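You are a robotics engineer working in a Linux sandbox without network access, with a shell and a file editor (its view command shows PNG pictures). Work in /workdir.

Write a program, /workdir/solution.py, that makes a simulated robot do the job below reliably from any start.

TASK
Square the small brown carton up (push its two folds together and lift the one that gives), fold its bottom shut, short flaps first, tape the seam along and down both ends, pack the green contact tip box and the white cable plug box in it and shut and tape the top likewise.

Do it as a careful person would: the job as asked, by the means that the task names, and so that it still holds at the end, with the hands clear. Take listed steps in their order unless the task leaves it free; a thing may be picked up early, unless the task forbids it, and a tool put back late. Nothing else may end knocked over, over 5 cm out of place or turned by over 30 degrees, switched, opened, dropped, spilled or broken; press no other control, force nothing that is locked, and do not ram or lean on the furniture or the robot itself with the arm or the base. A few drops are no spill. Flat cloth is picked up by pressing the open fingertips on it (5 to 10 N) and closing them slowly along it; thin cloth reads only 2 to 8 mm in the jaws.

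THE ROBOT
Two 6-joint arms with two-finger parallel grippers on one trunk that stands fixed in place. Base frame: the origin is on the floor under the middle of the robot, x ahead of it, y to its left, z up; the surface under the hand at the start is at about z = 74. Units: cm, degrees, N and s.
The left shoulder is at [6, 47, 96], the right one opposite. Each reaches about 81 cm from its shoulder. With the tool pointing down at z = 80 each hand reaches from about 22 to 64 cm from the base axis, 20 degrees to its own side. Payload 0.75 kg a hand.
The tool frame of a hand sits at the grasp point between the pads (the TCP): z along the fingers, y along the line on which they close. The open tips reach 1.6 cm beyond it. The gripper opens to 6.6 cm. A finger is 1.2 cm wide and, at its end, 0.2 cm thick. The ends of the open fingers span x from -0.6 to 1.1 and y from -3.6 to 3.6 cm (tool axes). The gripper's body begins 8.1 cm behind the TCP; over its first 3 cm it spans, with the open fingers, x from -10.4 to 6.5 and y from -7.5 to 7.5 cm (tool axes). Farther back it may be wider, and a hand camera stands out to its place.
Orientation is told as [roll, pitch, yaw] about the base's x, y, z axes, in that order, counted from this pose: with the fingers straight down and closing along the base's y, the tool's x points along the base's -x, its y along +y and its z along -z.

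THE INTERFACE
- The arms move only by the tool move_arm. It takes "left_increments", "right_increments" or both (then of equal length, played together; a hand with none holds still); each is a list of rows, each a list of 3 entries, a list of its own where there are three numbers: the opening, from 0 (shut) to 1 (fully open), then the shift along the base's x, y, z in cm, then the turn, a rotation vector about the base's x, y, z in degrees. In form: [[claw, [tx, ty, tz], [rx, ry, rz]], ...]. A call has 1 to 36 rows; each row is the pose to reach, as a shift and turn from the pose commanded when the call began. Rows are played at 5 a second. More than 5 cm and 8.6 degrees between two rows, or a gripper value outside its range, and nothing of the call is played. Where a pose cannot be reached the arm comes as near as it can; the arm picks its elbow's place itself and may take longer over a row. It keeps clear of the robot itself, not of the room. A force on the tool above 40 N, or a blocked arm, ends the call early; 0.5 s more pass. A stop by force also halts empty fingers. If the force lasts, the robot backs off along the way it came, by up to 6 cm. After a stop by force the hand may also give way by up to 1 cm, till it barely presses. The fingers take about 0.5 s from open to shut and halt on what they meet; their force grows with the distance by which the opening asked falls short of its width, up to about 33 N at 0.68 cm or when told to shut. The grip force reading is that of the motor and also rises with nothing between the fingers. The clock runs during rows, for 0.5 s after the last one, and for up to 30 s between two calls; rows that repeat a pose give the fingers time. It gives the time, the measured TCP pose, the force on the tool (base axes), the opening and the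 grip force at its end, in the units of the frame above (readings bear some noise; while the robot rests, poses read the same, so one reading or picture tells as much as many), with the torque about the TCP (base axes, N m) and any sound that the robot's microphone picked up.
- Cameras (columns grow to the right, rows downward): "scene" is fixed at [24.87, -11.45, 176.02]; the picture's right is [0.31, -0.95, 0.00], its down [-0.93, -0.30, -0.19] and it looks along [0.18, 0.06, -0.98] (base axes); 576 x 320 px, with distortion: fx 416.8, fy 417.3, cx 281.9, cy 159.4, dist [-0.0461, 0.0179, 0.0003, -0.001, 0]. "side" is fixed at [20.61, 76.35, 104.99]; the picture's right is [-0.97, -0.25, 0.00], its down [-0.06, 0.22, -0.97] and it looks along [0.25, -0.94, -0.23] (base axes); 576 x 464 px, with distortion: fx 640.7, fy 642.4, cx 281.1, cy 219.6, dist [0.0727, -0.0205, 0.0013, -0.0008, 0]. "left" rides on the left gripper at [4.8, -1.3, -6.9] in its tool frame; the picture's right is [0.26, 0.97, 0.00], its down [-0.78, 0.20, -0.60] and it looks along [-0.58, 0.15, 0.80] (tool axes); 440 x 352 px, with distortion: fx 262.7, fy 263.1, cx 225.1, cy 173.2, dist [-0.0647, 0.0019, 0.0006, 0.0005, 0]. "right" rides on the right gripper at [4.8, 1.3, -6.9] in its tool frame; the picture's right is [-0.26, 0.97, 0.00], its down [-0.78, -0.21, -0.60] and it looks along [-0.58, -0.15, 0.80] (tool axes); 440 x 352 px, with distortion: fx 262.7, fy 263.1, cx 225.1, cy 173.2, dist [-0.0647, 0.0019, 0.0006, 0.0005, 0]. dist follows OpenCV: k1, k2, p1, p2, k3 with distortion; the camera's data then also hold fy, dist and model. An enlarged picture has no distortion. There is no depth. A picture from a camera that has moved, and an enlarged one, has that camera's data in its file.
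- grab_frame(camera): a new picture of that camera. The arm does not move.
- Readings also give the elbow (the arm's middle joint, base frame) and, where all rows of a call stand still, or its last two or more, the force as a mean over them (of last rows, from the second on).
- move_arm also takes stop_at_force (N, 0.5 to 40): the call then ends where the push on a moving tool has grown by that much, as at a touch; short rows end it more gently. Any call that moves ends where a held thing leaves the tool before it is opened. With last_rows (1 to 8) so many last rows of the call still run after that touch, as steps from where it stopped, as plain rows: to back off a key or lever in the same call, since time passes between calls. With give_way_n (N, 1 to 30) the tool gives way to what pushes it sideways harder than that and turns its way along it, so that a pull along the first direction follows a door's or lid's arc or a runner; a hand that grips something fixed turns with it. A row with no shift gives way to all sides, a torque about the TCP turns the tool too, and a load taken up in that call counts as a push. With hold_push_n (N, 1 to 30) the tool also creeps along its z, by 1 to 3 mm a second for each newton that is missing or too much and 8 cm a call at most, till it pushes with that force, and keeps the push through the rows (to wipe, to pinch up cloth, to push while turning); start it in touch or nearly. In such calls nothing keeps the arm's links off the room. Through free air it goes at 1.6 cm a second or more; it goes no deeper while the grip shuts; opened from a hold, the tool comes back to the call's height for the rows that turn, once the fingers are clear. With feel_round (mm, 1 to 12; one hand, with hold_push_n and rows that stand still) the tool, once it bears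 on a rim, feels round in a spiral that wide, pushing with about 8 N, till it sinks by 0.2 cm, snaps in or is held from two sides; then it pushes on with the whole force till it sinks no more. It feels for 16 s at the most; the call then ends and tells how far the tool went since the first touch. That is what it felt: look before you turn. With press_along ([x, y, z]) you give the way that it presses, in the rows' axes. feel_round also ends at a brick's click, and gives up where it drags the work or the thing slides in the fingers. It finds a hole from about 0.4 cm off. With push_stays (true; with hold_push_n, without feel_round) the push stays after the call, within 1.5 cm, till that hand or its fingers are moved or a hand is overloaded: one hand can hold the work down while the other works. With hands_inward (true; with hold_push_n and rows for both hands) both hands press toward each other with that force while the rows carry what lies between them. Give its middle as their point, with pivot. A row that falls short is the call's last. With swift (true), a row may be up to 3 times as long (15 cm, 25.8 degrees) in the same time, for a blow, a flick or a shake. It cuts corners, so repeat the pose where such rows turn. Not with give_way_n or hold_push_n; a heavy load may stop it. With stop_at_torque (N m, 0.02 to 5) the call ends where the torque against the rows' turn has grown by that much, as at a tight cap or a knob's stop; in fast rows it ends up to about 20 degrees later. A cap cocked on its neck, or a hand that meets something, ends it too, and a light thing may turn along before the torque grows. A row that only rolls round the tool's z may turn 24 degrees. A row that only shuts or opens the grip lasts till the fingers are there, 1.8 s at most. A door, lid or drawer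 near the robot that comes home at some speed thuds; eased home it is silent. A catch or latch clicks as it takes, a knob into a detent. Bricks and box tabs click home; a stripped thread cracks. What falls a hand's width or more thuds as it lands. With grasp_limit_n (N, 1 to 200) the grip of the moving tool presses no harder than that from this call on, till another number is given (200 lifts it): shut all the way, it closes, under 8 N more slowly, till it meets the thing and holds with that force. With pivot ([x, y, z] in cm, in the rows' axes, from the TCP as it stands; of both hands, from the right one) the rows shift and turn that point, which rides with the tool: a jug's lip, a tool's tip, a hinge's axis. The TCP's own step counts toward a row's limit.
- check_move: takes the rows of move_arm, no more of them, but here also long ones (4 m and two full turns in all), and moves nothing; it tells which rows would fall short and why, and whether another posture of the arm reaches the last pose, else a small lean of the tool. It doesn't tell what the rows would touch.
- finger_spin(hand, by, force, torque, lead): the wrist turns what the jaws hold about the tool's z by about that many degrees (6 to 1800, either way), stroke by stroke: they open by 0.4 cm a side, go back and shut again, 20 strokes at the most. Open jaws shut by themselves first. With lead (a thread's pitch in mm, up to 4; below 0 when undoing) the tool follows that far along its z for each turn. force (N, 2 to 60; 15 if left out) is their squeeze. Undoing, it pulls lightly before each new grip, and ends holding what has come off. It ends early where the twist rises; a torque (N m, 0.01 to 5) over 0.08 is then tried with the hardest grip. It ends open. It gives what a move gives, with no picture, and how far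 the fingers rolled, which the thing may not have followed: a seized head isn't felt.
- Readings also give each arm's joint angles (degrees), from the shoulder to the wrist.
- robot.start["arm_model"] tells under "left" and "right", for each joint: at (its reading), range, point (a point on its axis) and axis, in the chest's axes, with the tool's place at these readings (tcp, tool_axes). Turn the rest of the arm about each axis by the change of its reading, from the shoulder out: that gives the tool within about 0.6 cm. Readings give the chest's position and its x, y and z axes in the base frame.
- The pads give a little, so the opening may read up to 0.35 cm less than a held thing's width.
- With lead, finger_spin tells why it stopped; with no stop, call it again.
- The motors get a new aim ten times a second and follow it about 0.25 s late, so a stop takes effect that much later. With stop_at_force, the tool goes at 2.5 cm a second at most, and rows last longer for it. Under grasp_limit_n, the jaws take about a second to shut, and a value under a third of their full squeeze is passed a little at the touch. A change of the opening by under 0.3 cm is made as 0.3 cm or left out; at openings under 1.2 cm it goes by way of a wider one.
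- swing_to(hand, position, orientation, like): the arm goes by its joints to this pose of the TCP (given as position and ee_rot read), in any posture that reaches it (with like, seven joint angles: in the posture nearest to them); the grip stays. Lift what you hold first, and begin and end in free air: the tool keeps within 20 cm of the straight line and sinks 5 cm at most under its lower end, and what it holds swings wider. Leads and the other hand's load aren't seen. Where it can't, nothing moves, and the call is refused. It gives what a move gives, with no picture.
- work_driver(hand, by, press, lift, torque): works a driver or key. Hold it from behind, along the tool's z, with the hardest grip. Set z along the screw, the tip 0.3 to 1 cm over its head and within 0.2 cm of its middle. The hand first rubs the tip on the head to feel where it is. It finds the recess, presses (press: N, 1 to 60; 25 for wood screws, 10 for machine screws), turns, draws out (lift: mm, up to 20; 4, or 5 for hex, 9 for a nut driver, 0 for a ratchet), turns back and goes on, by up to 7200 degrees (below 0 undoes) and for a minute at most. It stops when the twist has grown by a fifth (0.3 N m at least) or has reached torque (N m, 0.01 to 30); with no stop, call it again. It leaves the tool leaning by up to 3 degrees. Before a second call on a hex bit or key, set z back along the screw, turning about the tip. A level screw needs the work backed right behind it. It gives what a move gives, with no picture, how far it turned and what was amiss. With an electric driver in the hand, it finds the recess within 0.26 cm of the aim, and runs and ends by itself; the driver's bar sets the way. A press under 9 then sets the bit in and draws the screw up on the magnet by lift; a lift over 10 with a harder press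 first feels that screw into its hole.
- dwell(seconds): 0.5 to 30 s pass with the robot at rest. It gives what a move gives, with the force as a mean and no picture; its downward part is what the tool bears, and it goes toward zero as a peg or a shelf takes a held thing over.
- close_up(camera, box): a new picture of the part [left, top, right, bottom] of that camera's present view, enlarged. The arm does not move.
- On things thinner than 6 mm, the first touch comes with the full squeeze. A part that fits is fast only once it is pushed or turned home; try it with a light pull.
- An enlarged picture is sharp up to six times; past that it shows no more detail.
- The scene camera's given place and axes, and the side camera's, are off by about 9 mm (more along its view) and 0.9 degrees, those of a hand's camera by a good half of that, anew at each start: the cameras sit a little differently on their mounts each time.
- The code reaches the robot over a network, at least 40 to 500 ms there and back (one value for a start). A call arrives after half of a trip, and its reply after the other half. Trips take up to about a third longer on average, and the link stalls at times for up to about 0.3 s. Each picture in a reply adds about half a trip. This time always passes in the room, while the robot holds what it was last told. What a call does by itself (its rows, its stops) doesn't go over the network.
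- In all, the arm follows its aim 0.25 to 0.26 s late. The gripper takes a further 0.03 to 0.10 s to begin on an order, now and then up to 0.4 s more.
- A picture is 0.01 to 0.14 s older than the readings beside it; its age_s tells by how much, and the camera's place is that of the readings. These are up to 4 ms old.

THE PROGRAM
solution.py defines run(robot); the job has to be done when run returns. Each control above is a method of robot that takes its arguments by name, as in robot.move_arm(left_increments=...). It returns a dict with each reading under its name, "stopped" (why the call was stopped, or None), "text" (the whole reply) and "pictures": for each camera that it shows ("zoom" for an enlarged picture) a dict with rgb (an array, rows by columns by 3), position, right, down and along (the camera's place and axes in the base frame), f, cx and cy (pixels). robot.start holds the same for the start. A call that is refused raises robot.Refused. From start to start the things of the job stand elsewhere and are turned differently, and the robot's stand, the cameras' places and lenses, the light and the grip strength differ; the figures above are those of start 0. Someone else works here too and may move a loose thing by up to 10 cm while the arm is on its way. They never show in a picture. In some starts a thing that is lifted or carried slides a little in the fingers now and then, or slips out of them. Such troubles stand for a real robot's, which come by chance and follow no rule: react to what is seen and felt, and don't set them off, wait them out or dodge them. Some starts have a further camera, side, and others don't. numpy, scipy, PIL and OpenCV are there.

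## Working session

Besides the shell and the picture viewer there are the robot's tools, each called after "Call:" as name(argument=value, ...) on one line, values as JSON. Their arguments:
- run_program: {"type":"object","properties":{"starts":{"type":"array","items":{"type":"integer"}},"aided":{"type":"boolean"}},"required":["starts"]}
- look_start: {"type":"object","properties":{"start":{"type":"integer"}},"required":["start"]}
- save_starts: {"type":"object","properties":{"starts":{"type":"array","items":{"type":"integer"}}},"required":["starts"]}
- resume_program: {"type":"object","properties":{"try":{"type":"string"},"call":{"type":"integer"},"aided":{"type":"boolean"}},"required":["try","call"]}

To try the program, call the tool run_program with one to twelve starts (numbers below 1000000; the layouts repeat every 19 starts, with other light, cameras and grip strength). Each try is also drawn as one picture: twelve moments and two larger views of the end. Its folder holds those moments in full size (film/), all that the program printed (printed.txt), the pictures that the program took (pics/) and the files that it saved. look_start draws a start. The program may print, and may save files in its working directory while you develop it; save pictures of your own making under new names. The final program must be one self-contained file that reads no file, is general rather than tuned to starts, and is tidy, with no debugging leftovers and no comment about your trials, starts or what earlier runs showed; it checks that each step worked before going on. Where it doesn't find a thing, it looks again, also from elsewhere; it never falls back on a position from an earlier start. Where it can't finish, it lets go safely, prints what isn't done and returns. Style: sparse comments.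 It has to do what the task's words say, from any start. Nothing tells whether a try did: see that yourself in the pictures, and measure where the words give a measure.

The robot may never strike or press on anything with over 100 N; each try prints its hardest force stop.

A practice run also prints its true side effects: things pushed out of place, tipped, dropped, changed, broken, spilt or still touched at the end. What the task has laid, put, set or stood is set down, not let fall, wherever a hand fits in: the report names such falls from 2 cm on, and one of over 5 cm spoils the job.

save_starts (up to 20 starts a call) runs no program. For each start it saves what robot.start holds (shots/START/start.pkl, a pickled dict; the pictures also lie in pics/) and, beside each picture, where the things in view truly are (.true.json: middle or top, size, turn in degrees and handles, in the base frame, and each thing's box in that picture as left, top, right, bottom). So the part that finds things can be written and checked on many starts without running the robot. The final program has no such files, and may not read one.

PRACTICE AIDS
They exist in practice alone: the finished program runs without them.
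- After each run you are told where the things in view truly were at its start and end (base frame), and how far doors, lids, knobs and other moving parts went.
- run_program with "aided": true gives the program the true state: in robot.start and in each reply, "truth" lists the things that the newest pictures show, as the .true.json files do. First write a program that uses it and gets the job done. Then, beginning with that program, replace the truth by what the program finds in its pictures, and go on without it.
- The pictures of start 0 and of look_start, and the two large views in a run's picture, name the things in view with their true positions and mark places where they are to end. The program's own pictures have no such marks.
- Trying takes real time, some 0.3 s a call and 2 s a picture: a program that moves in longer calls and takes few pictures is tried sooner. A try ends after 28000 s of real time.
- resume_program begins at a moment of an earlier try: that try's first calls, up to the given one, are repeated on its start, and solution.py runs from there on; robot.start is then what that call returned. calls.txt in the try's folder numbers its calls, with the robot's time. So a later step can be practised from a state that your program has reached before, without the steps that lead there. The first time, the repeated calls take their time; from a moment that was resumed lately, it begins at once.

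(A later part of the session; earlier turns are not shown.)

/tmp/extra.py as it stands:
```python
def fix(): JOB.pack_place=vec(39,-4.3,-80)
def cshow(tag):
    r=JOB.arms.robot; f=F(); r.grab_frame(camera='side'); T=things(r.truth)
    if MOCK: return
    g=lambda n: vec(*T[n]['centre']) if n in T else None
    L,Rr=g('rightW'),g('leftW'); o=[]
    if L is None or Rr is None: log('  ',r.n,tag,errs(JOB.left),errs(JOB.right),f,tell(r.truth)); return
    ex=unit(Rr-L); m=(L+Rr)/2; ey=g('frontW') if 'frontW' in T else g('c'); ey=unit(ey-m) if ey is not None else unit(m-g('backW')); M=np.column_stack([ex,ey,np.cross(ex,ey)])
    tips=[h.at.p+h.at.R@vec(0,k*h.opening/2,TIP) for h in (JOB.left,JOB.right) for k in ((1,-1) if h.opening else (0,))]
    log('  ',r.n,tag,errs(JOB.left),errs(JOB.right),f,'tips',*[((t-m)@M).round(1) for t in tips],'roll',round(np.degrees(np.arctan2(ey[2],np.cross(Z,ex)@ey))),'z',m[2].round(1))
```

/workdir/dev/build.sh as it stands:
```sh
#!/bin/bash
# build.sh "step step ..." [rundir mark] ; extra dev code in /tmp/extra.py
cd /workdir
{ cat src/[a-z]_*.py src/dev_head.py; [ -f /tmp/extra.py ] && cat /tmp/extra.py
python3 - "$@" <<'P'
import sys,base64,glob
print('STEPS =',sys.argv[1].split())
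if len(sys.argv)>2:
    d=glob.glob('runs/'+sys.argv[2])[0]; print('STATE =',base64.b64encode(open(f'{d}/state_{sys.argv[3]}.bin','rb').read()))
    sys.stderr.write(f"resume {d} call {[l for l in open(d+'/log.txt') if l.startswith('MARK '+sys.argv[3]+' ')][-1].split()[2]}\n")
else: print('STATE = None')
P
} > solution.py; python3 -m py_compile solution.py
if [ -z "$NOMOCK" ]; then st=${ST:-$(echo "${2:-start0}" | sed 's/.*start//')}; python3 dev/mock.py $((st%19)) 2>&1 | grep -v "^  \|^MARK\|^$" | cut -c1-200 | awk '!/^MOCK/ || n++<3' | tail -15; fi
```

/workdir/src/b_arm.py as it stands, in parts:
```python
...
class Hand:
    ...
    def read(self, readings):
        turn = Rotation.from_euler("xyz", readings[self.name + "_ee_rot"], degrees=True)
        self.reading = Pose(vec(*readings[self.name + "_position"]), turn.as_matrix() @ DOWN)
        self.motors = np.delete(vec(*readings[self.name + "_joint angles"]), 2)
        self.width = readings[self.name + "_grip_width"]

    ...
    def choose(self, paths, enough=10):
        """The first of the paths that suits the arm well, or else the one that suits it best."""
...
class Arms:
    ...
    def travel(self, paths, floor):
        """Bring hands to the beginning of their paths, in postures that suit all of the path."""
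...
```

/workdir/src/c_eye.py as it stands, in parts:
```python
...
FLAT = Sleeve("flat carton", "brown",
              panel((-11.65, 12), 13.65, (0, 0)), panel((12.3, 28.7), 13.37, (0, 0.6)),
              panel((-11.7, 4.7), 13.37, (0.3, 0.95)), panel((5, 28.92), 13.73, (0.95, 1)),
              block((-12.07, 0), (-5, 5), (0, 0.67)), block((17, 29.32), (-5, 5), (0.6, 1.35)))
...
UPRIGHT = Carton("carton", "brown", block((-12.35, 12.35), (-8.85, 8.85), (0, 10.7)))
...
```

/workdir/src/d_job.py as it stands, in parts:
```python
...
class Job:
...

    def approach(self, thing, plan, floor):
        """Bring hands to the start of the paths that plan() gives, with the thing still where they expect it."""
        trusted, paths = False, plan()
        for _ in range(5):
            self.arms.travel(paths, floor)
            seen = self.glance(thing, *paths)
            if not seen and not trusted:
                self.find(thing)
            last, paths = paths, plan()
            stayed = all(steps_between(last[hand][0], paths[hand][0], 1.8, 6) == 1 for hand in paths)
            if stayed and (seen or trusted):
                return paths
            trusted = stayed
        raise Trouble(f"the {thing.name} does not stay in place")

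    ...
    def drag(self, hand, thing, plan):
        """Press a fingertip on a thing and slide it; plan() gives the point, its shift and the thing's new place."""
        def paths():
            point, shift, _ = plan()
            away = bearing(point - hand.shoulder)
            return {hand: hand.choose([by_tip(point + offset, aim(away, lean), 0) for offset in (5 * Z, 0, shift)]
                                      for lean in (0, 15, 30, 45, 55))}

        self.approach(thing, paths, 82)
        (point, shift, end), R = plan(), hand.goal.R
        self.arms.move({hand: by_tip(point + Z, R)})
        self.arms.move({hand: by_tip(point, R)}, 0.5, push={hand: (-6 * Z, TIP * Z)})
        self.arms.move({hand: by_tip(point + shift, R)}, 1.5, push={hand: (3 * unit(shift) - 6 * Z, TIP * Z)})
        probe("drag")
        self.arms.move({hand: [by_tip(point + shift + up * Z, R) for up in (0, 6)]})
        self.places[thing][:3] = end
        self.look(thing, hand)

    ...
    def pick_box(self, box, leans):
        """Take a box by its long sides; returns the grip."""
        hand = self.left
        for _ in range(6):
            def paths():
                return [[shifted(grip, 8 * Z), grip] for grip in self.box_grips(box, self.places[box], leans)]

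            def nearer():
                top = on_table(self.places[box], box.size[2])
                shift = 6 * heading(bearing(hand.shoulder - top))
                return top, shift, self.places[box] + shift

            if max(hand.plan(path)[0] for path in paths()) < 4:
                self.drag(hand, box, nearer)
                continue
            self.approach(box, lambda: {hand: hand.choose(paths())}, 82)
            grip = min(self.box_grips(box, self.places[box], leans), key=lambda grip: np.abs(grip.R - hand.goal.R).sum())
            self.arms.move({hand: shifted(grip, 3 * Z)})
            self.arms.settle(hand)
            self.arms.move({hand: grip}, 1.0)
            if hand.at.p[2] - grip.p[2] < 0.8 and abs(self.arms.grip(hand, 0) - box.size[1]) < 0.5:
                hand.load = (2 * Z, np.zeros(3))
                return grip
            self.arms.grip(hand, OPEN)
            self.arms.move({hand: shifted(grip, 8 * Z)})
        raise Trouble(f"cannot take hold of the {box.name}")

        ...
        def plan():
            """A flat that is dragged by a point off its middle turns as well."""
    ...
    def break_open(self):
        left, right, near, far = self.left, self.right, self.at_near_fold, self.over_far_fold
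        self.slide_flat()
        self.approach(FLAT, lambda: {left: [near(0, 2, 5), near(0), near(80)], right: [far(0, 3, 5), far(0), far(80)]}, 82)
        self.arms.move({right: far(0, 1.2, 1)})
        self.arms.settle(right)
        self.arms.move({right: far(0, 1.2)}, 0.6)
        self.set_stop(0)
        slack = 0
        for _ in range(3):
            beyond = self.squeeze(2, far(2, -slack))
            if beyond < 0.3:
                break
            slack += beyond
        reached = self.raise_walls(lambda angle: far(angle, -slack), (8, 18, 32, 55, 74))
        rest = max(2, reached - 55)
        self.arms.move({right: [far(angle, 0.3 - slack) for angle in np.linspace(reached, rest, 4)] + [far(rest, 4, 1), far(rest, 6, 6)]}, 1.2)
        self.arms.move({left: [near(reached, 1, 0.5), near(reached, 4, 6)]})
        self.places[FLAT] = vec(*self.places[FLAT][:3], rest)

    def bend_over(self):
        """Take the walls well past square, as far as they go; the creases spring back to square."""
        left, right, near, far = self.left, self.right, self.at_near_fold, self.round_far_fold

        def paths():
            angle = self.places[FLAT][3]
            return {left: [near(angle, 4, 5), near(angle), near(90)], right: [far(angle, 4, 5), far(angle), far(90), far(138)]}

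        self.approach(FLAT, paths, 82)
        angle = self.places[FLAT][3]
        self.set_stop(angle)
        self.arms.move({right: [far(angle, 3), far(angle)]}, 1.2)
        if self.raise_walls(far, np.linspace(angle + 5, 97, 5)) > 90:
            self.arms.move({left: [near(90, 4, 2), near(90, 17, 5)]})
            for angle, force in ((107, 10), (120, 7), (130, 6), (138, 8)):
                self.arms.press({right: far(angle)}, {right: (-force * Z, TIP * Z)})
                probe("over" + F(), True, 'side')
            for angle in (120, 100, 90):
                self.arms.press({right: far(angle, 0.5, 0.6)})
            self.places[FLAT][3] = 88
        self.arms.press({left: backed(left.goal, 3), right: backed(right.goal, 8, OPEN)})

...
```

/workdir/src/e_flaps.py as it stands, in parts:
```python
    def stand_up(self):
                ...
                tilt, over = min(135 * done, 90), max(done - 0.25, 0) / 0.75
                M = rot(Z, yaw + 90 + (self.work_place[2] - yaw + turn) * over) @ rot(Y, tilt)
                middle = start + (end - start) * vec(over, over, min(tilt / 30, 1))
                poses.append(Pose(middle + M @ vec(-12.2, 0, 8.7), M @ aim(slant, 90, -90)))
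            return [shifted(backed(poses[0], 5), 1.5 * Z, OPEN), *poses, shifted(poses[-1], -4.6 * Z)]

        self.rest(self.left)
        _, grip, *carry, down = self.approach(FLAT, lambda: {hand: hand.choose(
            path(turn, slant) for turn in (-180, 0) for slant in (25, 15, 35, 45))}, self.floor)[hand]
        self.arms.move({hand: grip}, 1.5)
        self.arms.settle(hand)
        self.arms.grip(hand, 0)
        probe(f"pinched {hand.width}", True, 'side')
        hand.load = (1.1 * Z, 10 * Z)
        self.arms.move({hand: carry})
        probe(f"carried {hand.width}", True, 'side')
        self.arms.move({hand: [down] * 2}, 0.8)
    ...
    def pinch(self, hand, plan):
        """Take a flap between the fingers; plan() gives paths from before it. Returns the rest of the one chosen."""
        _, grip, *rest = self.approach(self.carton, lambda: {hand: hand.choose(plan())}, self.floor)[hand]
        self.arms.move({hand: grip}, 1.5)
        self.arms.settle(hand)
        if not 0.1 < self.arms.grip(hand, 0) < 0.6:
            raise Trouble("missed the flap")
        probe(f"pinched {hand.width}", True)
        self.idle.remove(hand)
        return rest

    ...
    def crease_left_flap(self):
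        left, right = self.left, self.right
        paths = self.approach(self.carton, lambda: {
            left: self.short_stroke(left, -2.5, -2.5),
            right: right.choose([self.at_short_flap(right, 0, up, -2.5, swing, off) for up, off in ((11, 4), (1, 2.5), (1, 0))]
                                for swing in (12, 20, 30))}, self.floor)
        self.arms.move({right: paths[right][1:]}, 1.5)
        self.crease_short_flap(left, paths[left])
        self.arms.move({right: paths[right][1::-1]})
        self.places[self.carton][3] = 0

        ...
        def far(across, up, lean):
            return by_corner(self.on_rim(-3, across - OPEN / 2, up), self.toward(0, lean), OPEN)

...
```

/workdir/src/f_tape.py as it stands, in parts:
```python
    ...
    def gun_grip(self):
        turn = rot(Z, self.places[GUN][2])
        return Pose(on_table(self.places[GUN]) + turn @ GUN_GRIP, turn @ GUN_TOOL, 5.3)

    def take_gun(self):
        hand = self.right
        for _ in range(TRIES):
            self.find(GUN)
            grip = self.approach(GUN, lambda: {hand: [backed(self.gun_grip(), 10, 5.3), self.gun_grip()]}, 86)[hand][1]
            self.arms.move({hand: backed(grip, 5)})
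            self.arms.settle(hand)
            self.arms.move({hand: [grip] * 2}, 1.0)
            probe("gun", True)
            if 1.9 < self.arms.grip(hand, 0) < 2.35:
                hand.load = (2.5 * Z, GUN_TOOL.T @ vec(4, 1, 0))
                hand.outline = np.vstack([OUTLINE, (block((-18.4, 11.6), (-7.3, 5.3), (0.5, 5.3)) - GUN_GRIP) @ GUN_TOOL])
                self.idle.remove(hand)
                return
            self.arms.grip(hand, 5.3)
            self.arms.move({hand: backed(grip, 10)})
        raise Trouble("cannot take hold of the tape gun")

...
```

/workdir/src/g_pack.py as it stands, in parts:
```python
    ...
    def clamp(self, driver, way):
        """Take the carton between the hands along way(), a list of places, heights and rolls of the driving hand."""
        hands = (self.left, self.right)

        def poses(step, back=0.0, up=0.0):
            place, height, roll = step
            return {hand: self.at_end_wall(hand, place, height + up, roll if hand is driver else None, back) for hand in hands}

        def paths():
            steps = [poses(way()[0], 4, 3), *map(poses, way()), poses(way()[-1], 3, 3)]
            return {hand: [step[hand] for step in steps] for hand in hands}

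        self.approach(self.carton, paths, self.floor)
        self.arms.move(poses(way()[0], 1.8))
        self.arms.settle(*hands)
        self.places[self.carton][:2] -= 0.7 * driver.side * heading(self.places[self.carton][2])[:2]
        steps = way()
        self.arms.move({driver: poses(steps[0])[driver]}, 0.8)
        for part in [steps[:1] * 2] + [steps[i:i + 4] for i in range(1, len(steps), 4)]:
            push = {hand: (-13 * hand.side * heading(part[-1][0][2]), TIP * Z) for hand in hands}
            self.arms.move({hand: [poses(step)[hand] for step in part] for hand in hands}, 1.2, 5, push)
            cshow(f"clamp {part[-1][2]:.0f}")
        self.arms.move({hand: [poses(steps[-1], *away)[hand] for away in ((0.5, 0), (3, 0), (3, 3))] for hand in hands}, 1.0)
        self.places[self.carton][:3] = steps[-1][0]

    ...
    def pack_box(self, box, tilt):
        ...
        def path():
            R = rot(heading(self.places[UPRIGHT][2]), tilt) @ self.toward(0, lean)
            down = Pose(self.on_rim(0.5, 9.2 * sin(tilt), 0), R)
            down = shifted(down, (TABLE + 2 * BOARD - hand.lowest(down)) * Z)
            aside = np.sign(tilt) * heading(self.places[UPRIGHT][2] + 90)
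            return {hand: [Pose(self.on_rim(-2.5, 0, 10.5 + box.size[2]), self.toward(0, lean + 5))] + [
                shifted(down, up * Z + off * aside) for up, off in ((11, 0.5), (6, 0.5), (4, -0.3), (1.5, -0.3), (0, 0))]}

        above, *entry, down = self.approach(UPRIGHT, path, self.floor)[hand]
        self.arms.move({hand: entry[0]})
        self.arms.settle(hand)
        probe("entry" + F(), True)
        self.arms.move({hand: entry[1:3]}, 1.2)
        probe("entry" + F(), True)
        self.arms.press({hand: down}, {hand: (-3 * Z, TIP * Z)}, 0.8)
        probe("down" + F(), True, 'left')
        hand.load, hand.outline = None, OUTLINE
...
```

```bash
cd /workdir; cat src/c_eye.py src/dev_head.py
```

```text
# ---------------------------------------------------------------- seeing

PER_CM = 3
MAP = np.dstack(np.meshgrid(np.arange(10, 85, 1 / PER_CM), np.arange(-95, 55, 1 / PER_CM), 0, indexing="ij"))


def block(x, y, z):
    return vec(*[(i, j, k) for i in x for j in y for k in z])


def drum(radius, z):
    return vec(*[radius * heading(angle) + k * Z for angle in range(0, 360, 15) for k in z])


def footprint(solids, border=0.0, origin=MAP[0, 0], shape=MAP.shape[:2]):
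    """Mask on the map of convex solids seen from above."""
    mask = np.zeros(shape, np.uint8)
    for corners in solids:
        pixels = (corners - origin)[:, 1::-1] * PER_CM * 16
        cv2.fillConvexPoly(mask, cv2.convexHull(pixels.astype(np.int32)), 1, shift=4)
    return cv2.distanceTransform(1 - mask, cv2.DIST_L2, 3) <= border * PER_CM


def stencil(solids, border=0.0):
    """Footprint about the origin, to be slid over the map."""
    reach = int(np.linalg.norm(np.vstack(solids)[:, :2], axis=1).max() + border + 1)
    return footprint(solids, border, vec(-reach, -reach, 0), (2 * reach * PER_CM + 1,) * 2)


def share(mask, shape):
    """For each place on the map, how much of the stencil the mask covers."""
    return cv2.filter2D(mask.astype(np.float32), -1, (shape / shape.sum()).astype(np.float32), borderType=cv2.BORDER_CONSTANT)


class View:
    """A picture and the place of the camera that took it."""

    def __init__(self, picture):
        self.rgb = picture["rgb"]
        self.axes = np.column_stack([picture[k] for k in ("right", "down", "along")])
        self.position = vec(*picture["position"])
        self.focal = vec(picture["f"], picture.get("fy") or picture["f"])
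        self.middle = vec(picture["cx"], picture["cy"])
        self.bend = np.zeros(5) if picture.get("dist") is None else vec(*picture["dist"])
        self.size = self.rgb.shape[1::-1]

    @cached_property
    def colours(self):
        return Colours(self.rgb)

    def moved(self, R, position):
        view = copy(self)
        view.axes, view.position = R @ self.axes, position
        return view

    def slopes_of(self, points):
        local = (points - self.position) @ self.axes
        return local[..., :2] / np.maximum(local[..., 2:], 1)

    def slopes_at(self, pixels):
        flat = (pixels - self.middle) / self.focal
        return cv2.undistortPoints(flat.reshape(-1, 1, 2), np.eye(3), self.bend).reshape(flat.shape)

    def project(self, points):
        flat = self.slopes_of(points)
        r2 = np.minimum((flat ** 2).sum(axis=-1, keepdims=True), 2)
        return self.middle + self.focal * flat * (1 + self.bend[0] * r2 + self.bend[1] * r2 ** 2)

    def scale(self, point):
        return self.focal[0] / max((point - self.position) @ self.axes[:, 2], 1)

    def from_above(self, height):
        """Colours of the picture, laid out on the map at this height."""
        return Colours(sample(self.rgb, self.project(MAP + height * Z)))

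    def fill(self, solids):
        """Mask of convex solids, each given by its corners."""
        mask = np.zeros(self.size[::-1], np.uint8)
        for corners in solids:
            cv2.fillConvexPoly(mask, cv2.convexHull((self.project(corners) * 16).astype(np.int32)), 1, shift=4)
        return mask > 0

    def match(self, solids, rays):
        """For each ray, the two corners (numbered through all solids) of the outline's nearest side."""
        gaps, ends, first = [], [], 0
        for corners in solids:
            seen = self.slopes_of(corners)
            hull = cv2.convexHull(seen.astype(np.float32), returnPoints=False)[:, 0]
            sides = np.column_stack([hull, np.roll(hull, -1)])
            normals = (seen[sides[:, 1]] - seen[hull])[:, ::-1] * vec(1, -1)
            outside = (rays @ normals.T - (seen[hull] * normals).sum(axis=1)) / np.linalg.norm(normals, axis=1)
            gaps.append(outside.max(axis=1))
            ends.append(first + sides[outside.argmax(axis=1)])
            first += len(corners)
        return np.array(ends)[np.argmin(gaps, axis=0), np.arange(len(rays))]

    def misses(self, solids, rays, ends):
        """How far the rays pass outside their sides of the outline, in units of what can be expected."""
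        corners = np.vstack(solids)
        a, b = self.slopes_of(corners)[ends.T]
        normals = (b - a)[:, ::-1] * vec(1, -1)
        depth = np.linalg.norm(corners[ends].mean(axis=1) - self.position, axis=1)
        return ((rays - a) * normals).sum(axis=1) / np.linalg.norm(normals, axis=1) / np.hypot(0.6 / self.focal[0], 0.08 / depth)

    def rim(self, colour, solids, slack):
        """Rays to where a thing of that colour, near these solids, borders on the table."""
        scale = self.scale(solids[0].mean(axis=0))
        core, middle = self.fill(solids), self.project(np.vstack(solids).mean(axis=0))
        near = cv2.distanceTransform((~core).astype(np.uint8), cv2.DIST_L2, 3) < slack * scale
        parts = [part for part in blobs(closed(getattr(self.colours, colour) & near, 5))
                 if (part & core).sum() > 0.1 * part.sum() > 0.6 * scale ** 2]
        steps = np.linspace(-4, 4, 17)
        found = [np.zeros((0, 2))]
        for part in parts:
            line = max(cv2.findContours(part.astype(np.uint8), cv2.RETR_EXTERNAL, cv2.CHAIN_APPROX_NONE)[0], key=len)
            line = line[:, 0].astype(float)
            out = (np.roll(line, -4, axis=0) - np.roll(line, 4, axis=0))[:, ::-1] * vec(-1, 1)
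            out /= np.linalg.norm(out, axis=1, keepdims=True) + 1e-9
            across = line[:, None] + steps[:, None] * out[:, None]
            hues = sample(self.colours.hue, across)
            contrast = np.median(self.colours.hue[part], axis=0) - hues[:, -1]
            share = np.einsum("nsc,nc->ns", hues - hues[:, -1:], contrast) / ((contrast ** 2).sum(axis=1)[:, None] + 1e-9)
            crossing = np.clip(2 * np.maximum.accumulate(share[:, ::-1], axis=1) - 0.5, 0, 1).sum(axis=1) / 2
            on_table = sample(self.colours.blue.astype(np.float32), across[:, -1:])[:, 0] > 0.9
            outer = ((line - middle) * out).sum(axis=1) > 0
            found.append((line + (crossing - 4.25)[:, None] * out)[on_table & outer & (crossing > 1) & (crossing < 7.5)])
        found = np.vstack(found)
        return self.slopes_at(found[::max(4, int(1.5 * scale))]) if len(found) > 15 else np.zeros((0, 2))


def sample(image, pixels):
    return cv2.remap(image, pixels.astype(np.float32), None, cv2.INTER_LINEAR)


class Colours:
    """Masks of the colours, with the light balanced on the blue table top."""

    def __init__(self, rgb):
        smooth = cv2.GaussianBlur(rgb.astype(np.float32), (0, 0), 0.8)
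        r, g, b = cv2.split(smooth)
        table = smooth[(b > 1.35 * r + 8) & (b > 1.1 * g) & (b < 1.6 * g)]
        if len(table) > 1000:
            smooth *= np.float32([89, 120, 156]) / np.median(table, axis=0)
            r, g, b = cv2.split(smooth)
        warmth = (r - b) / (r + b + 20)
        redness = (r - g) / (r + g + 20)
        self.hue = smooth / (r + g + b + 10)[..., None]
        self.light = np.maximum(np.maximum(r, g), b)
        self.green = (g - np.maximum(r, b)) / (g + 20) > 0.08
        self.blue = (warmth < -0.13) & (b > g) & (b > 55)
        self.red = (redness > 0.18) & (g - b < 0.22 * (r - g))
        self.orange = (warmth > 0.37) & (redness > 0.1) & ~self.red
        self.fiery = self.red | self.orange
        self.brown = (warmth > 0.13) & (warmth < 0.4) & (redness > 0.03) & (r > 55) & ~self.red
        self.white = (np.abs(warmth) < 0.1) & (self.light > 150) & ~self.green


def blobs(mask, clean=3):
    """Masks of the connected parts, largest first."""
    mask = cv2.morphologyEx(mask.astype(np.uint8), cv2.MORPH_OPEN, np.ones((clean, clean), np.uint8))
    _, labels, stats, _ = cv2.connectedComponentsWithStats(mask)
    return [labels == 1 + i for i in np.argsort(-stats[1:, cv2.CC_STAT_AREA])[:20]]


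def closed(mask, size):
    disc = cv2.getStructuringElement(cv2.MORPH_ELLIPSE, (size, size))
    return cv2.morphologyEx(mask.astype(np.uint8), cv2.MORPH_CLOSE, disc) > 0


def on_table(place, height=0.0):
    return vec(place[0], place[1], TABLE + height)


class Thing:
    """Something made of convex solids. Its place is x, y and yaw, then any angles that its shape has."""

    def __init__(self, name, colour, *solids):
        self.name, self.colour, self.solids = name, colour, solids
        self.size = np.ptp(np.vstack(solids), axis=0)

    def shape(self):
        return self.solids

    def at(self, place):
        return [corners @ rot(Z, place[2]).T + on_table(place) for corners in self.shape(*place[3:])]


def turned(corners, axis, angle, about):
    return (corners - about) @ rot(axis, angle).T + about


class Sleeve(Thing):
    """The carton lying on a long wall, from flat to square; its place is the middle of that wall."""

    def shape(self, angle=2):
        bottom, right, left, top, near_fold, far_fold = self.solids
        shift = 17 * vec(cos(angle) - cos(2), 0, sin(angle) - sin(2))
        return (bottom, turned(right, -Y, angle - 2, vec(12.15, 0, BOARD)), turned(left, -Y, angle - 2, vec(-11.95, 0, BOARD)),
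                top + shift, near_fold, far_fold + shift)


class Carton(Thing):
    """The standing carton; x runs along it to the robot's right, y across it away from the robot."""

    def shape(self, skew, far, near, short):
        top = self.size[2] * Z
        long_flap, short_flap = block((-11.85, 11.85), (8.5, 8.85), (0, 8.5)), block((12, 12.35), (-8.3, 8.3), (0, 8.3))
        flaps = [turned(long_flap, X, far, 8.5 * Y), turned(long_flap, X, near, 8.5 * Y) * vec(1, -1, 1),
                 turned(short_flap, -Y, short, 12 * X), turned(short_flap, -Y, short, 12 * X) * vec(-1, 1, 1)]
        shear = np.eye(3) + sin(skew) * np.outer(Y, X)
        return [self.solids[0] @ shear] + [(flap + top) @ shear for flap in flaps]


def panel(x, half, z):
    return vec(*[(i, j, h + k) for i, h in zip(x, z) for j in (-half, half) for k in (0, BOARD)])


FLAT = Sleeve("flat carton", "brown",
              panel((-11.65, 12), 13.65, (0, 0)), panel((12.3, 28.7), 13.37, (0, 0.6)),
              panel((-11.7, 4.7), 13.37, (0.3, 0.95)), panel((5, 28.92), 13.73, (0.95, 1)),
              block((-12.07, 0), (-5, 5), (0, 0.67)), block((17, 29.32), (-5, 5), (0.6, 1.35)))
UPTURNED = Carton("carton", "brown", block((-12.35, 12.35), (-8.85, 8.85), (0, 18.65)))
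UPRIGHT = Carton("carton", "brown", block((-12.35, 12.35), (-8.85, 8.85), (0, 10.7)))
GREEN_BOX = Thing("green contact tip box", "green", block((-4.96, 4.96), (-2.48, 2.48), (0, 3.48)))
WHITE_BOX = Thing("white cable plug box", "white", block((-6.27, 6.27), (-2.79, 2.79), (0, 4.5)))
GUN = Thing("tape gun", "fiery", drum(5.3, (0.5, 5.3)), block((-18.4, -5.6), (-3.9, -1.7), (1.2, 4.6)))


def fit_outlines(scene, start, spread, colours, slack):
    """Settings for which the outlines of the solids lie on the rims seen.

    scene(settings) gives a list of views and, for each colour, a list of solids.
    Returns the settings, how unsure each is, and the share of the rims that fit.
    """
    def misses(x):
        views, models = scene(x)
        return np.concatenate([(x - start) / spread] + [views[i].misses(models[k], rays, ends[i, k]) for (i, k), rays in rims.items()])

    def weighed(x):
        found = misses(x)
        found[len(x):] *= np.sqrt(1 / (1 + (found[len(x):] / width) ** 2))
        return found

    x, rims = start, {}
    for width in (12, 6, 3, 2, 2):
        views, models = scene(x)
        if width in (12, 3):
            rims = {(i, k): view.rim(colour, model, slack if width == 12 else 1.5)
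                    for i, view in enumerate(views) for k, (colour, model) in enumerate(zip(colours, models))}
            rims = {key: rays for key, rays in rims.items() if len(rays)}
        ends = {(i, k): views[i].match(models[k], rays) for (i, k), rays in rims.items()}
        fit = least_squares(weighed, x, max_nfev=8)
        x = fit.x
    fitting = np.abs(misses(x)[len(x):]) < 3
    return x, np.sqrt(np.diag(np.linalg.inv(fit.jac.T @ fit.jac))), fitting.sum() / (len(fitting) + 1)


def spot(view, thing, yaws, shoulder, near=None):
    """Rough place of a thing, where a patch of its colour and shape lies on the table."""
    angles = () if near is None else near[3:]
    height = np.vstack(thing.shape(*angles))[:, 2].max()
    colours = view.from_above(TABLE + max(0.6 * height, height - 2))
    inside = getattr(colours, thing.colour)
    if isinstance(thing, Carton):
        inside = footprint([MAP[part] for part in blobs(closed(inside, 9), 1)])
    best, top = None, 0.55
    for yaw in yaws:
        solids = thing.at((0, 0, yaw, *angles))
        around = stencil(solids, 2.5)
        core = np.pad(stencil(solids), (len(around) - len(stencil(solids))) // 2)
        score = share(inside, core) + share(0.4 * colours.blue - 0.6 * inside, around & ~core)
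        score[np.linalg.norm(MAP[..., :2] - shoulder[:2], axis=2) > 85] = 0
        if near is not None:
            score[np.linalg.norm(MAP[..., :2] - near[:2], axis=2) > 16] = 0
        if score.max() > top:
            best, top = vec(*MAP.reshape(-1, 3)[score.argmax()][:2], yaw, *angles), score.max()
    return best


class Eyes:
    """The cameras, placed where they truly are."""

    def __init__(self, arms):
        self.arms = arms
        self.corrections = {name: np.zeros(6) for name in ("left", "right", "scene")}
        self.overhead = "scene", View(arms.robot.start["pictures"]["scene"]), None

    def shoot(self, camera, box=None):
        """A view as the robot reports it, with the joints of the arm that carries the camera."""
        if box is None:
            picture = self.arms.robot.grab_frame(camera=camera)["pictures"][camera]
        else:
            picture = self.arms.robot.close_up(camera=camera, box=box)["pictures"]["zoom"]
        view, hand = View(picture), getattr(self.arms, camera, None)
        if hand is None:
            return camera, view, None
        tool = hand.reading
        return camera, view.moved(tool.R.T, (view.position - tool.p) @ tool.R), hand.motors

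    def place(self, shot):
        camera, view, motors = shot
        correction = self.corrections[camera]
        view = view.moved(from_rotvec(correction[:3]), view.position + correction[3:])
        if motors is None:
            return view
        hand = getattr(self.arms, camera)
        tool = hand.pose_of(motors + hand.offsets)
        return view.moved(tool.R, tool.p + tool.R @ view.position)

    def view(self, camera):
        return self.place(self.shoot(camera))

    def shoot_round(self, solids, border=5.0):
        """An enlarged overhead picture of these solids."""
        whole, corners = self.place(self.overhead), np.vstack(solids)
        pixels = whole.project(corners)
        border *= whole.scale(corners.mean(axis=0))
        low = np.clip(pixels.min(axis=0) - border, 0, vec(*whole.size) - 30)
        high = np.clip(pixels.max(axis=0) + border, low + 30, whole.size)
        return self.shoot("scene", [int(v) for v in (*low, *high)])

    def locate(self, thing, guess, views):
        """Exact place of a thing that lies near the guess, or None."""
        spread = vec(3, 3, 12, 12, 12, 12, 12)[:len(guess)]
        place, unsure, fitting = fit_outlines(lambda x: (views, [thing.at(x)]), guess, spread, [thing.colour], 3)
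        return place if fitting > 0.7 and unsure[:2].max() < 0.2 and unsure[2] < 1.5 else None

    def calibrate(self, shots, places):
        """Find the joint offsets and camera mounts that explain all outlines of the things at once."""
        def scene(x):
            self.arms.left.offsets, self.arms.right.offsets = x[:6], x[6:12]
            self.corrections = dict(zip(self.corrections, x[12:30].reshape(3, 6)))
            return [self.place(shot) for shot in shots], [thing.at(p) for thing, p in zip(places, x[30:].reshape(-1, 3))]

        spread = np.concatenate([[0.3, 0.25, 0.25, 1, 0.75, 1] * 2, [0.15, 0.15, 0.15, 0.12, 0.12, 0.2] * 2,
                                 [0.25, 0.25, 0.25, 0.25, 0.25, 0.45], [10] * 3 * len(places)])
        x, unsure, fitting = fit_outlines(scene, np.concatenate([np.zeros(30), *places.values()]), spread,
                                          [thing.colour for thing in places], 5)
        scene(x)
        places.update(zip(places, x[30:].reshape(-1, 3)))
        return fitting > 0.93 and unsure[[0, 1, 2, 3, 4, 6, 7, 8, 9, 10]].max() < 0.2


# ---- dev
import json, pickle, base64, time, traceback, zlib
np.set_printoptions(precision=2, suppress=True, linewidth=200)
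MOCK=globals().get('MOCK',False)
def log(*a):
    open('log.txt','a').write(' '.join(f'{x:.2f}' if isinstance(x,(float,np.floating)) else str(x) for x in a)+'\n')
class Spy:
    "counts calls, logs odd replies"
    def __init__(s,robot,n=0): s.r=robot; s.n=n; s.start=robot.start; s.Refused=robot.Refused; s.truth=robot.start.get('truth'); s.last={}
    def __getattr__(s,name):
        if name.startswith('__'): raise AttributeError(name)
        def f(**kw):
            try: r=getattr(s.r,name)(**kw)
            except s.r.Refused as e:
                log('  refused',name,str(e)[:200]); s.n+=1; raise
            s.n+=1
            if r.get('truth'): s.truth=r['truth']
            if name in('move_arm','swing_to','dwell'):
                s.last=r
                extra=[l for l in r['text'].split('\n') if l and not l.startswith(('clock','left_','right_','chest','left joints','right joints','stops so far'))]
                if extra: log('  >>',s.n,' | '.join(extra)[:200])
            return r
        return f
def things(t):
    if isinstance(t,dict): t=t.get('things',t)
    return {x['name'].replace('small brown carton','c').replace(' bottom flap','B').replace(' top flap','T').replace(' wall','W').replace('c ','').strip():x for x in t or []}
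def tell(t,skip=('shirt','cloth','leaflet','box','gun','rag','towel','inside')):
    T=things(t); W=[T[n]['now'] if n!='backW' else 180-T[n]['now'] for n in ('leftW','rightW','backW') if n in T]
    return (f'W{W[0]:.1f} ' if W else '')+' '.join(f"{n}:{x['now']:.0f}" if 'now' in x else f"{n}:{x.get('centre',x.get('top'))} y{x.get('yaw')} t{x.get('tilt')}" for n,x in sorted(T.items()) if not any(k in n for k in skip) and abs(x.get('now',2))>1.5 and n[-1]!='W')
JOB=None
def errs(h): return f"{h.name[0]}{h.at.p-h.goal.p}"
def probe(tag,pic=False,cam='scene'):
    r=JOB.arms.robot
    if pic: r.grab_frame(camera=cam)
    log('  ',r.n,tag,errs(JOB.left),errs(JOB.right),tell(r.truth) if pic else '')
_travel=Arms.travel
def _travel2(self,paths,*a,**k):
    _travel(self,paths,*a,**k)
    for h in paths:
        d=np.abs(h.q-h.motors-h.offsets).max()
        if d>8: log('  !! posture',self.robot.n,h.name,h.q,h.motors)
Arms.travel=_travel2
_cal=Eyes.calibrate
def _cal2(self,shots,places):
    pickle.dump({'shots':[(s[0],{k:v for k,v in s[1].__dict__.items() if k!='colours'},s[2]) for s in shots],'places':list(places.values())},open('cal.pkl','wb'))
    ok=_cal(self,shots,places); log('  cal',ok,len(shots),self.arms.left.offsets,self.arms.right.offsets); return ok
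Eyes.calibrate=_cal2
TN={'flat carton':'c','carton':'c','tape gun':'red tape gun'}
_loc=Eyes.locate
def true_place(thing,truth):
    T=things(truth); t=T.get(TN.get(thing.name,thing.name))
    if not t or 'centre' not in t: return None
    c=vec(*t['centre'])
    if thing is GUN: c=c+rot(Z,t['yaw'])@vec(3.45,1.07,0)
    if isinstance(thing,Carton):
        W=[T[n]['now'] if n!='backW' else 180-T[n]['now'] for n in ('leftW','rightW','backW') if n in T] or [90]
        c=c+8.68*heading(t['yaw']+(W[0] if thing is UPTURNED else -90))
    return vec(c[0],c[1],t['yaw'])
def _loc2(self,thing,guess,views,*a,**k):
    p=_loc(self,thing,guess,views,*a,**k); t=true_place(thing,self.arms.robot.truth); e=''
    if t is not None and p is not None: e=np.r_[p[:2]-t[:2],wrap(p[2]-t[2],180)].round(1)
    if not MOCK and (isinstance(thing,Carton) or thing is GUN or p is None):
        pickle.dump((thing.name,thing.size[2],guess,[{k:v for k,v in w.__dict__.items() if k!='colours'} for w in views],self.arms.robot.truth),open(f'loc_{self.arms.robot.n}.pkl','wb'))
    log('  see',self.arms.robot.n,thing.name[:5],len(views),p.round(1) if p is not None else f'None near {guess.round()}',e); return p
Eyes.locate=_loc2
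NAMED={n:v for n,v in globals().items() if isinstance(v,Thing)}
def dump(job):
    hs=[{k:(tuple(v) if isinstance(v,Pose) else v) for k,v in h.__dict__.items()} for h in (job.left,job.right)]
    o=job.eyes.overhead[1]; o={k:(v[:1,:1] if k=='rgb' else v) for k,v in o.__dict__.items() if k!='colours'}
    inv={v:n for n,v in NAMED.items()}
    d={k:v for k,v in job.__dict__.items() if k not in('arms','eyes','left','right','places')}; d['idle']=[h.name for h in job.idle]; d['carton']=inv[job.carton]
    return zlib.compress(pickle.dumps((hs,job.eyes.corrections,o,{inv[t]:p for t,p in job.places.items()},d,job.arms.robot.n)))
def restore(robot,b):
    hs,cor,o,pl,d,n=pickle.loads(zlib.decompress(b)); job=Job.__new__(Job); job.floor=95; job.__dict__.update(d); job.places={NAMED[k]:v for k,v in pl.items()}
    if FLAT in job.places and len(job.places[FLAT])==3: job.places[FLAT]=vec(*job.places[FLAT],2)
    A=job.arms=Arms.__new__(Arms); A.robot=Spy(robot,n); A.heard=''
    for x in hs:
        h=Hand.__new__(Hand); h.outline=OUTLINE; h.__dict__.update({k:(Pose(*v) if k in('reading','command','goal') else v) for k,v in x.items()}); setattr(A,h.name,h); setattr(job,h.name,h)
    job.idle=[getattr(job,n) for n in d.get('idle',('left','right'))]; job.carton=NAMED[d.get('carton','FLAT')]
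    if 'idle' not in d: job.work_place=vec(job.work_place[0],-15,-66)
    if 'tape_place' not in d: job.tape_place=vec(job.work_place[0],-16,-48)
    E=job.eyes=Eyes.__new__(Eyes); E.arms=A; E.corrections=cor; v=View.__new__(View); v.__dict__.update(o); E.overhead=('scene',v,None); return job
def mark(name):
    open(f'state_{name}.bin','wb').write(dump(JOB)); log('MARK',name,JOB.arms.robot.n)
def run(robot):
    global JOB
    JOB=restore(robot,base64.b64decode(STATE)) if STATE else Job(Spy(robot))
    try:
        for i,s in enumerate(STEPS):
            t0=time.process_time(); eval(s if "(" in s else s+"()",globals(),{n:getattr(JOB,n) for n in dir(JOB)})
            mark(''.join(c for c in s if c.isalnum() or c=='_'))
            if s=='survey': log('  lay',JOB.edge,JOB.flat_place,JOB.work_place,JOB.pack_place)
    except Exception as e: log('FAILED',traceback.format_exc()[-500:] if not isinstance(e,Trouble) else str(e))
if MOCK:
    _gl=Job.glance
    Job.glance=lambda self,thing,*h: _gl(self,thing,*h) if thing in BOXES and not STATE else True
    _se=Job.search
    Job.search=lambda self,thing: self.places[thing] if thing in self.places and (STATE or thing is not FLAT and thing not in BOXES) else _se(self,thing)
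def F():
    r=JOB.arms.robot.last or JOB.arms.robot.start; return f" F l{vec(*r['left_ft_force']).round()} r{vec(*r['right_ft_force']).round()}"
def rec(tag=''):
    r=JOB.arms.robot.last
    for h in (JOB.left,JOB.right):
        q=h.solve(h.command,h.motors)
        if q is not None: open('dq.txt','a').write(json.dumps([h.name,str(tag),(q-h.motors).tolist(),h.motors.tolist(),list(r[h.name+'_ft_force']),list(r[h.name+'_moment']),h.lag.tolist()])+'\n')
def gshow(tag,cam='scene'):
    r=JOB.arms.robot; h=JOB.right; F_=F(); r.grab_frame(camera=cam); T=things(r.truth); g=T.get('red tape gun')
    if MOCK or not g or 'centre' not in g: log('  ',r.n,tag,errs(h),F_); return
    C=vec(*g['centre']); H=vec(*g['handles'][0]); G=h.at.R@GUN_TOOL.T; d=vec(9.35,1.65,0.1)
    def f(x):
        M=Rotation.from_rotvec(x).as_matrix()@G; e=[*((M@d-(C-H))/0.06),(np.degrees(np.arccos(M[2,2]))-g['tilt'])/0.4,*(G.T@x/vec(.02,.2,.2))]
        e.append(np.hypot(M[0,0],M[1,0])*wrap(bearing(M[:,0])-g['yaw'])/0.4); return e
    x=least_squares(f,np.zeros(3)).x; M=Rotation.from_rotvec(x).as_matrix()@G; P=H+M@vec(23.15,-3.3,0)
    c=true_place(JOB.carton,r.truth) if 'c' in T else JOB.places[JOB.carton]
    if JOB.carton is UPRIGHT: pass
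    yaw=c[2]+180*round((JOB.places[JOB.carton][2]-c[2])/180)
    log('  ',r.n,tag,'roller',((P-on_table(c,JOB.carton.size[2]))@rot(Z,yaw)).round(1),'dev',(G.T@np.degrees(x)).round(),'e',(h.at.p-h.goal.p).round(1),'w',h.width,'c',c.round(1))
```

```bash
cd /workdir; ls dev runs | tail -40
```

```text
043_start13
043_start3
044_start0
045_start0
046_start0
047_start0
048_start0
049_start0
050_start0
051_start0
052_start0
053_start0
054_start0
055_start0
056_start0
057_start0
058_start0
059_start0
060_start0
061_start0
062_start0
063_start0
064_start0
065_start0
066_start0
067_start0
068_start0
069_start0
070_start0
071_start0
072_start0
073_start0
074_start0
075_start0
076_start0
077_start0
078_start0
079_start0
080_start0
081_start0
```

```bash
cd /workdir; python3 - <<'P'
import re
for f in ('d_job','e_flaps','f_tape','g_pack'):
    s=open(f'src/{f}.py').read()
    s=s.replace("def approach(self, thing, plan, floor):","def approach(self, thing, plan):").replace("self.arms.travel(paths, floor)\n            seen","self.arms.travel(paths, self.floor)\n            seen")
    s=s.replace("self.approach(thing, paths, 82)","self.approach(thing, paths)").replace("hand.choose(paths())}, 82)","hand.choose(paths())})").replace("far(80)]}, 82)","far(80)]})").replace("self.approach(FLAT, paths, 82)","self.approach(FLAT, paths)")
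    s=s.replace("45))}, self.floor)[hand]","45))})[hand]").replace("hand.choose(plan())}, self.floor)","hand.choose(plan())})").replace("30))}, self.floor)","30))})").replace("self.gun_grip()]}, 86)","self.gun_grip()]})").replace("self.approach(self.carton, paths, self.floor)","self.approach(self.carton, paths)").replace("self.approach(UPRIGHT, path, self.floor)","self.approach(UPRIGHT, path)")
    open(f'src/{f}.py','w').write(s)
P
grep -n "approach(" src/*.py | cut -c1-170; grep -n "}, self.floor)" src/*.py | cut -c1-150; dev/build.sh "pack" 080_start0 turn_upright
```

```text
src/d_job.py:83:    def approach(self, thing, plan):
src/d_job.py:161:        self.approach(thing, paths)
src/d_job.py:190:            self.approach(box, lambda: {hand: hand.choose(paths())})
src/d_job.py:315:        self.approach(FLAT, lambda: {left: [near(0, 2, 5), near(0), near(80)], right: [far(0, 3, 5), far(0), far(80)]})
src/d_job.py:340:        self.approach(FLAT, paths)
src/e_flaps.py:17:        _, grip, *carry, down = self.approach(FLAT, lambda: {hand: hand.choose(
src/e_flaps.py:47:        _, grip, *rest = self.approach(self.carton, lambda: {hand: hand.choose(plan())})[hand]
src/e_flaps.py:133:        paths = self.approach(self.carton, lambda: {
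src/e_flaps.py:193:        paths = self.approach(self.carton, lambda: {
src/f_tape.py:12:            grip = self.approach(GUN, lambda: {hand: [backed(self.gun_grip(), 10, 5.3), self.gun_grip()]})[hand][1]
src/g_pack.py:26:        self.approach(self.carton, paths)
src/g_pack.py:76:        above, *entry, down = self.approach(UPRIGHT, path)[hand]
src/d_job.py:44:        self.arms.travel({hand: Pose(vec(24, -55 * hand.side, 110), aim(0, 10), OPEN) for hand in hands}, self.floor)
src/d_job.py:61:            self.arms.travel({hand: looking(point, aim(bearing(point - hand.shoulder), 10), 46)}, self.floor)
src/e_flaps.py:157:        self.arms.travel({right: path}, self.floor)
src/e_flaps.py:160:        self.arms.travel({right: path}, self.floor)
src/f_tape.py:28:        self.arms.travel({hand: [shifted(grip, 4 * Z), grip]}, self.floor)
{'name': 'green contact tip box', 'centre': [40.8, 17.8, 75.7], 'size': [10.0, 5.0, 3.5], 'yaw': 77.0, 'tilt': 0, 'foot_top_z': [74.0, 77.5], 'box': [173, 33, 271, 119]}
{'name': 'white cable plug box', 'centre': [56.5, 21.0, 76.2], 'size': [12.5, 5.5, 4.5], 'yaw': -20.0, 'tilt': 0, 'foot_top_z': [74.0, 78.5], 'box': [176, 142, 256, 229]}
== 0 rows 231resume runs/080_start0 call 370
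```

Call:
resume_program(try="080_start0", call=370, aided=true)

```text
start 0: the program ran to its end; ended at 701 s after 47 calls; force stops 0; side effects: none; picture: runs/082_start0/film.png
truly, at the start (base frame, cm): small brown carton middle [46.1, -7.1, 74.2], turned -90.0 degrees; green contact tip box middle [40.8, 17.8, 75.7], turned 77.0 degrees; small brown carton inside top [41.7, -7.1, 82.8], turned -90.0 degrees; white cable plug box middle [56.5, 21.0, 76.2], turned -20.0 degrees; small brown carton left bottom flap middle [37.1, -3.7, 74.9], turned to 0.0 degrees (shut 90.0, open 0.0); small brown carton left wall middle [46.1, -3.6, 74.9], turned to 2.0 degrees (shut 90.0, open 0.0); small brown carton front bottom flap middle [36.8, -7.2, 74.2], turned to 0.0 degrees (shut 90.0, open 0.0); small brown carton back bottom flap middle [36.9, -24.2, 75.2], turned to 0.0 degrees (shut 90.0, open 0.0); small brown carton left top flap middle [55.1, -3.5, 74.9], turned to 0.0 degrees (shut 90.0, open 0.0); folded orange t-shirt middle [51.0, 46.6, 76.9], turned -89.0 degrees; folded orange t-shirt middle [51.6, 45.8, 74.9], turned -91.0 degrees; small brown carton back wall middle [46.3, -24.1, 75.2], turned to 178.0 degrees (shut 90.0, open 0.0); small brown carton front top flap middle [55.5, -7.1, 74.2], turned to 0.0 degrees (shut 90.0, open 0.0)
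truly, at the end (base frame, cm): small brown carton middle [31.4, -6.4, 79.2], turned 101.0 degrees; green contact tip box middle [43.6, -3.9, 76.5], turned 103.0 degrees; small brown carton inside top [40.0, -4.7, 74.8], turned 101.0 degrees; white cable plug box middle [36.2, -5.8, 77.0], turned -80.0 degrees; red tape gun middle [46.9, -54.6, 76.9], turned 9.0 degrees; folded orange t-shirt middle [51.0, 46.6, 76.9], turned -89.0 degrees
truly, parts that move: small brown carton left bottom flap turns from 90 (shut) to 0 (open) degrees: 0 at the start, 0 to 89.9 on the way, 89.8 at the end; small brown carton left wall turns from 90 (shut) to 0 (open) degrees: 2 at the start, 2 to 89.9 on the way, 89.9 at the end; small brown carton front bottom flap turns from 90 (shut) to 0 (open) degrees: 0 at the start, 0 to 90.2 on the way, 90.1 at the end; small brown carton back bottom flap turns from 90 (shut) to 0 (open) degrees: 0 at the start, 0 to 90 on the way, 90 at the end; small brown carton left top flap turns from 90 (shut) to 0 (open) degrees: 0 at the start, 0 to 0 on the way, 0 at the end; small brown carton back wall turns from 90 (shut) to 0 (open) degrees: 178 at the start, 90.1 to 178 on the way, 90.1 at the end; small brown carton front top flap turns from 90 (shut) to 0 (open) degrees: 0 at the start, -1.4 to 0 on the way, -1.4 at the end; small brown carton right top flap turns from 90 (shut) to 0 (open) degrees: -0 at the start, -0 to -0 on the way, -0 at the end
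```

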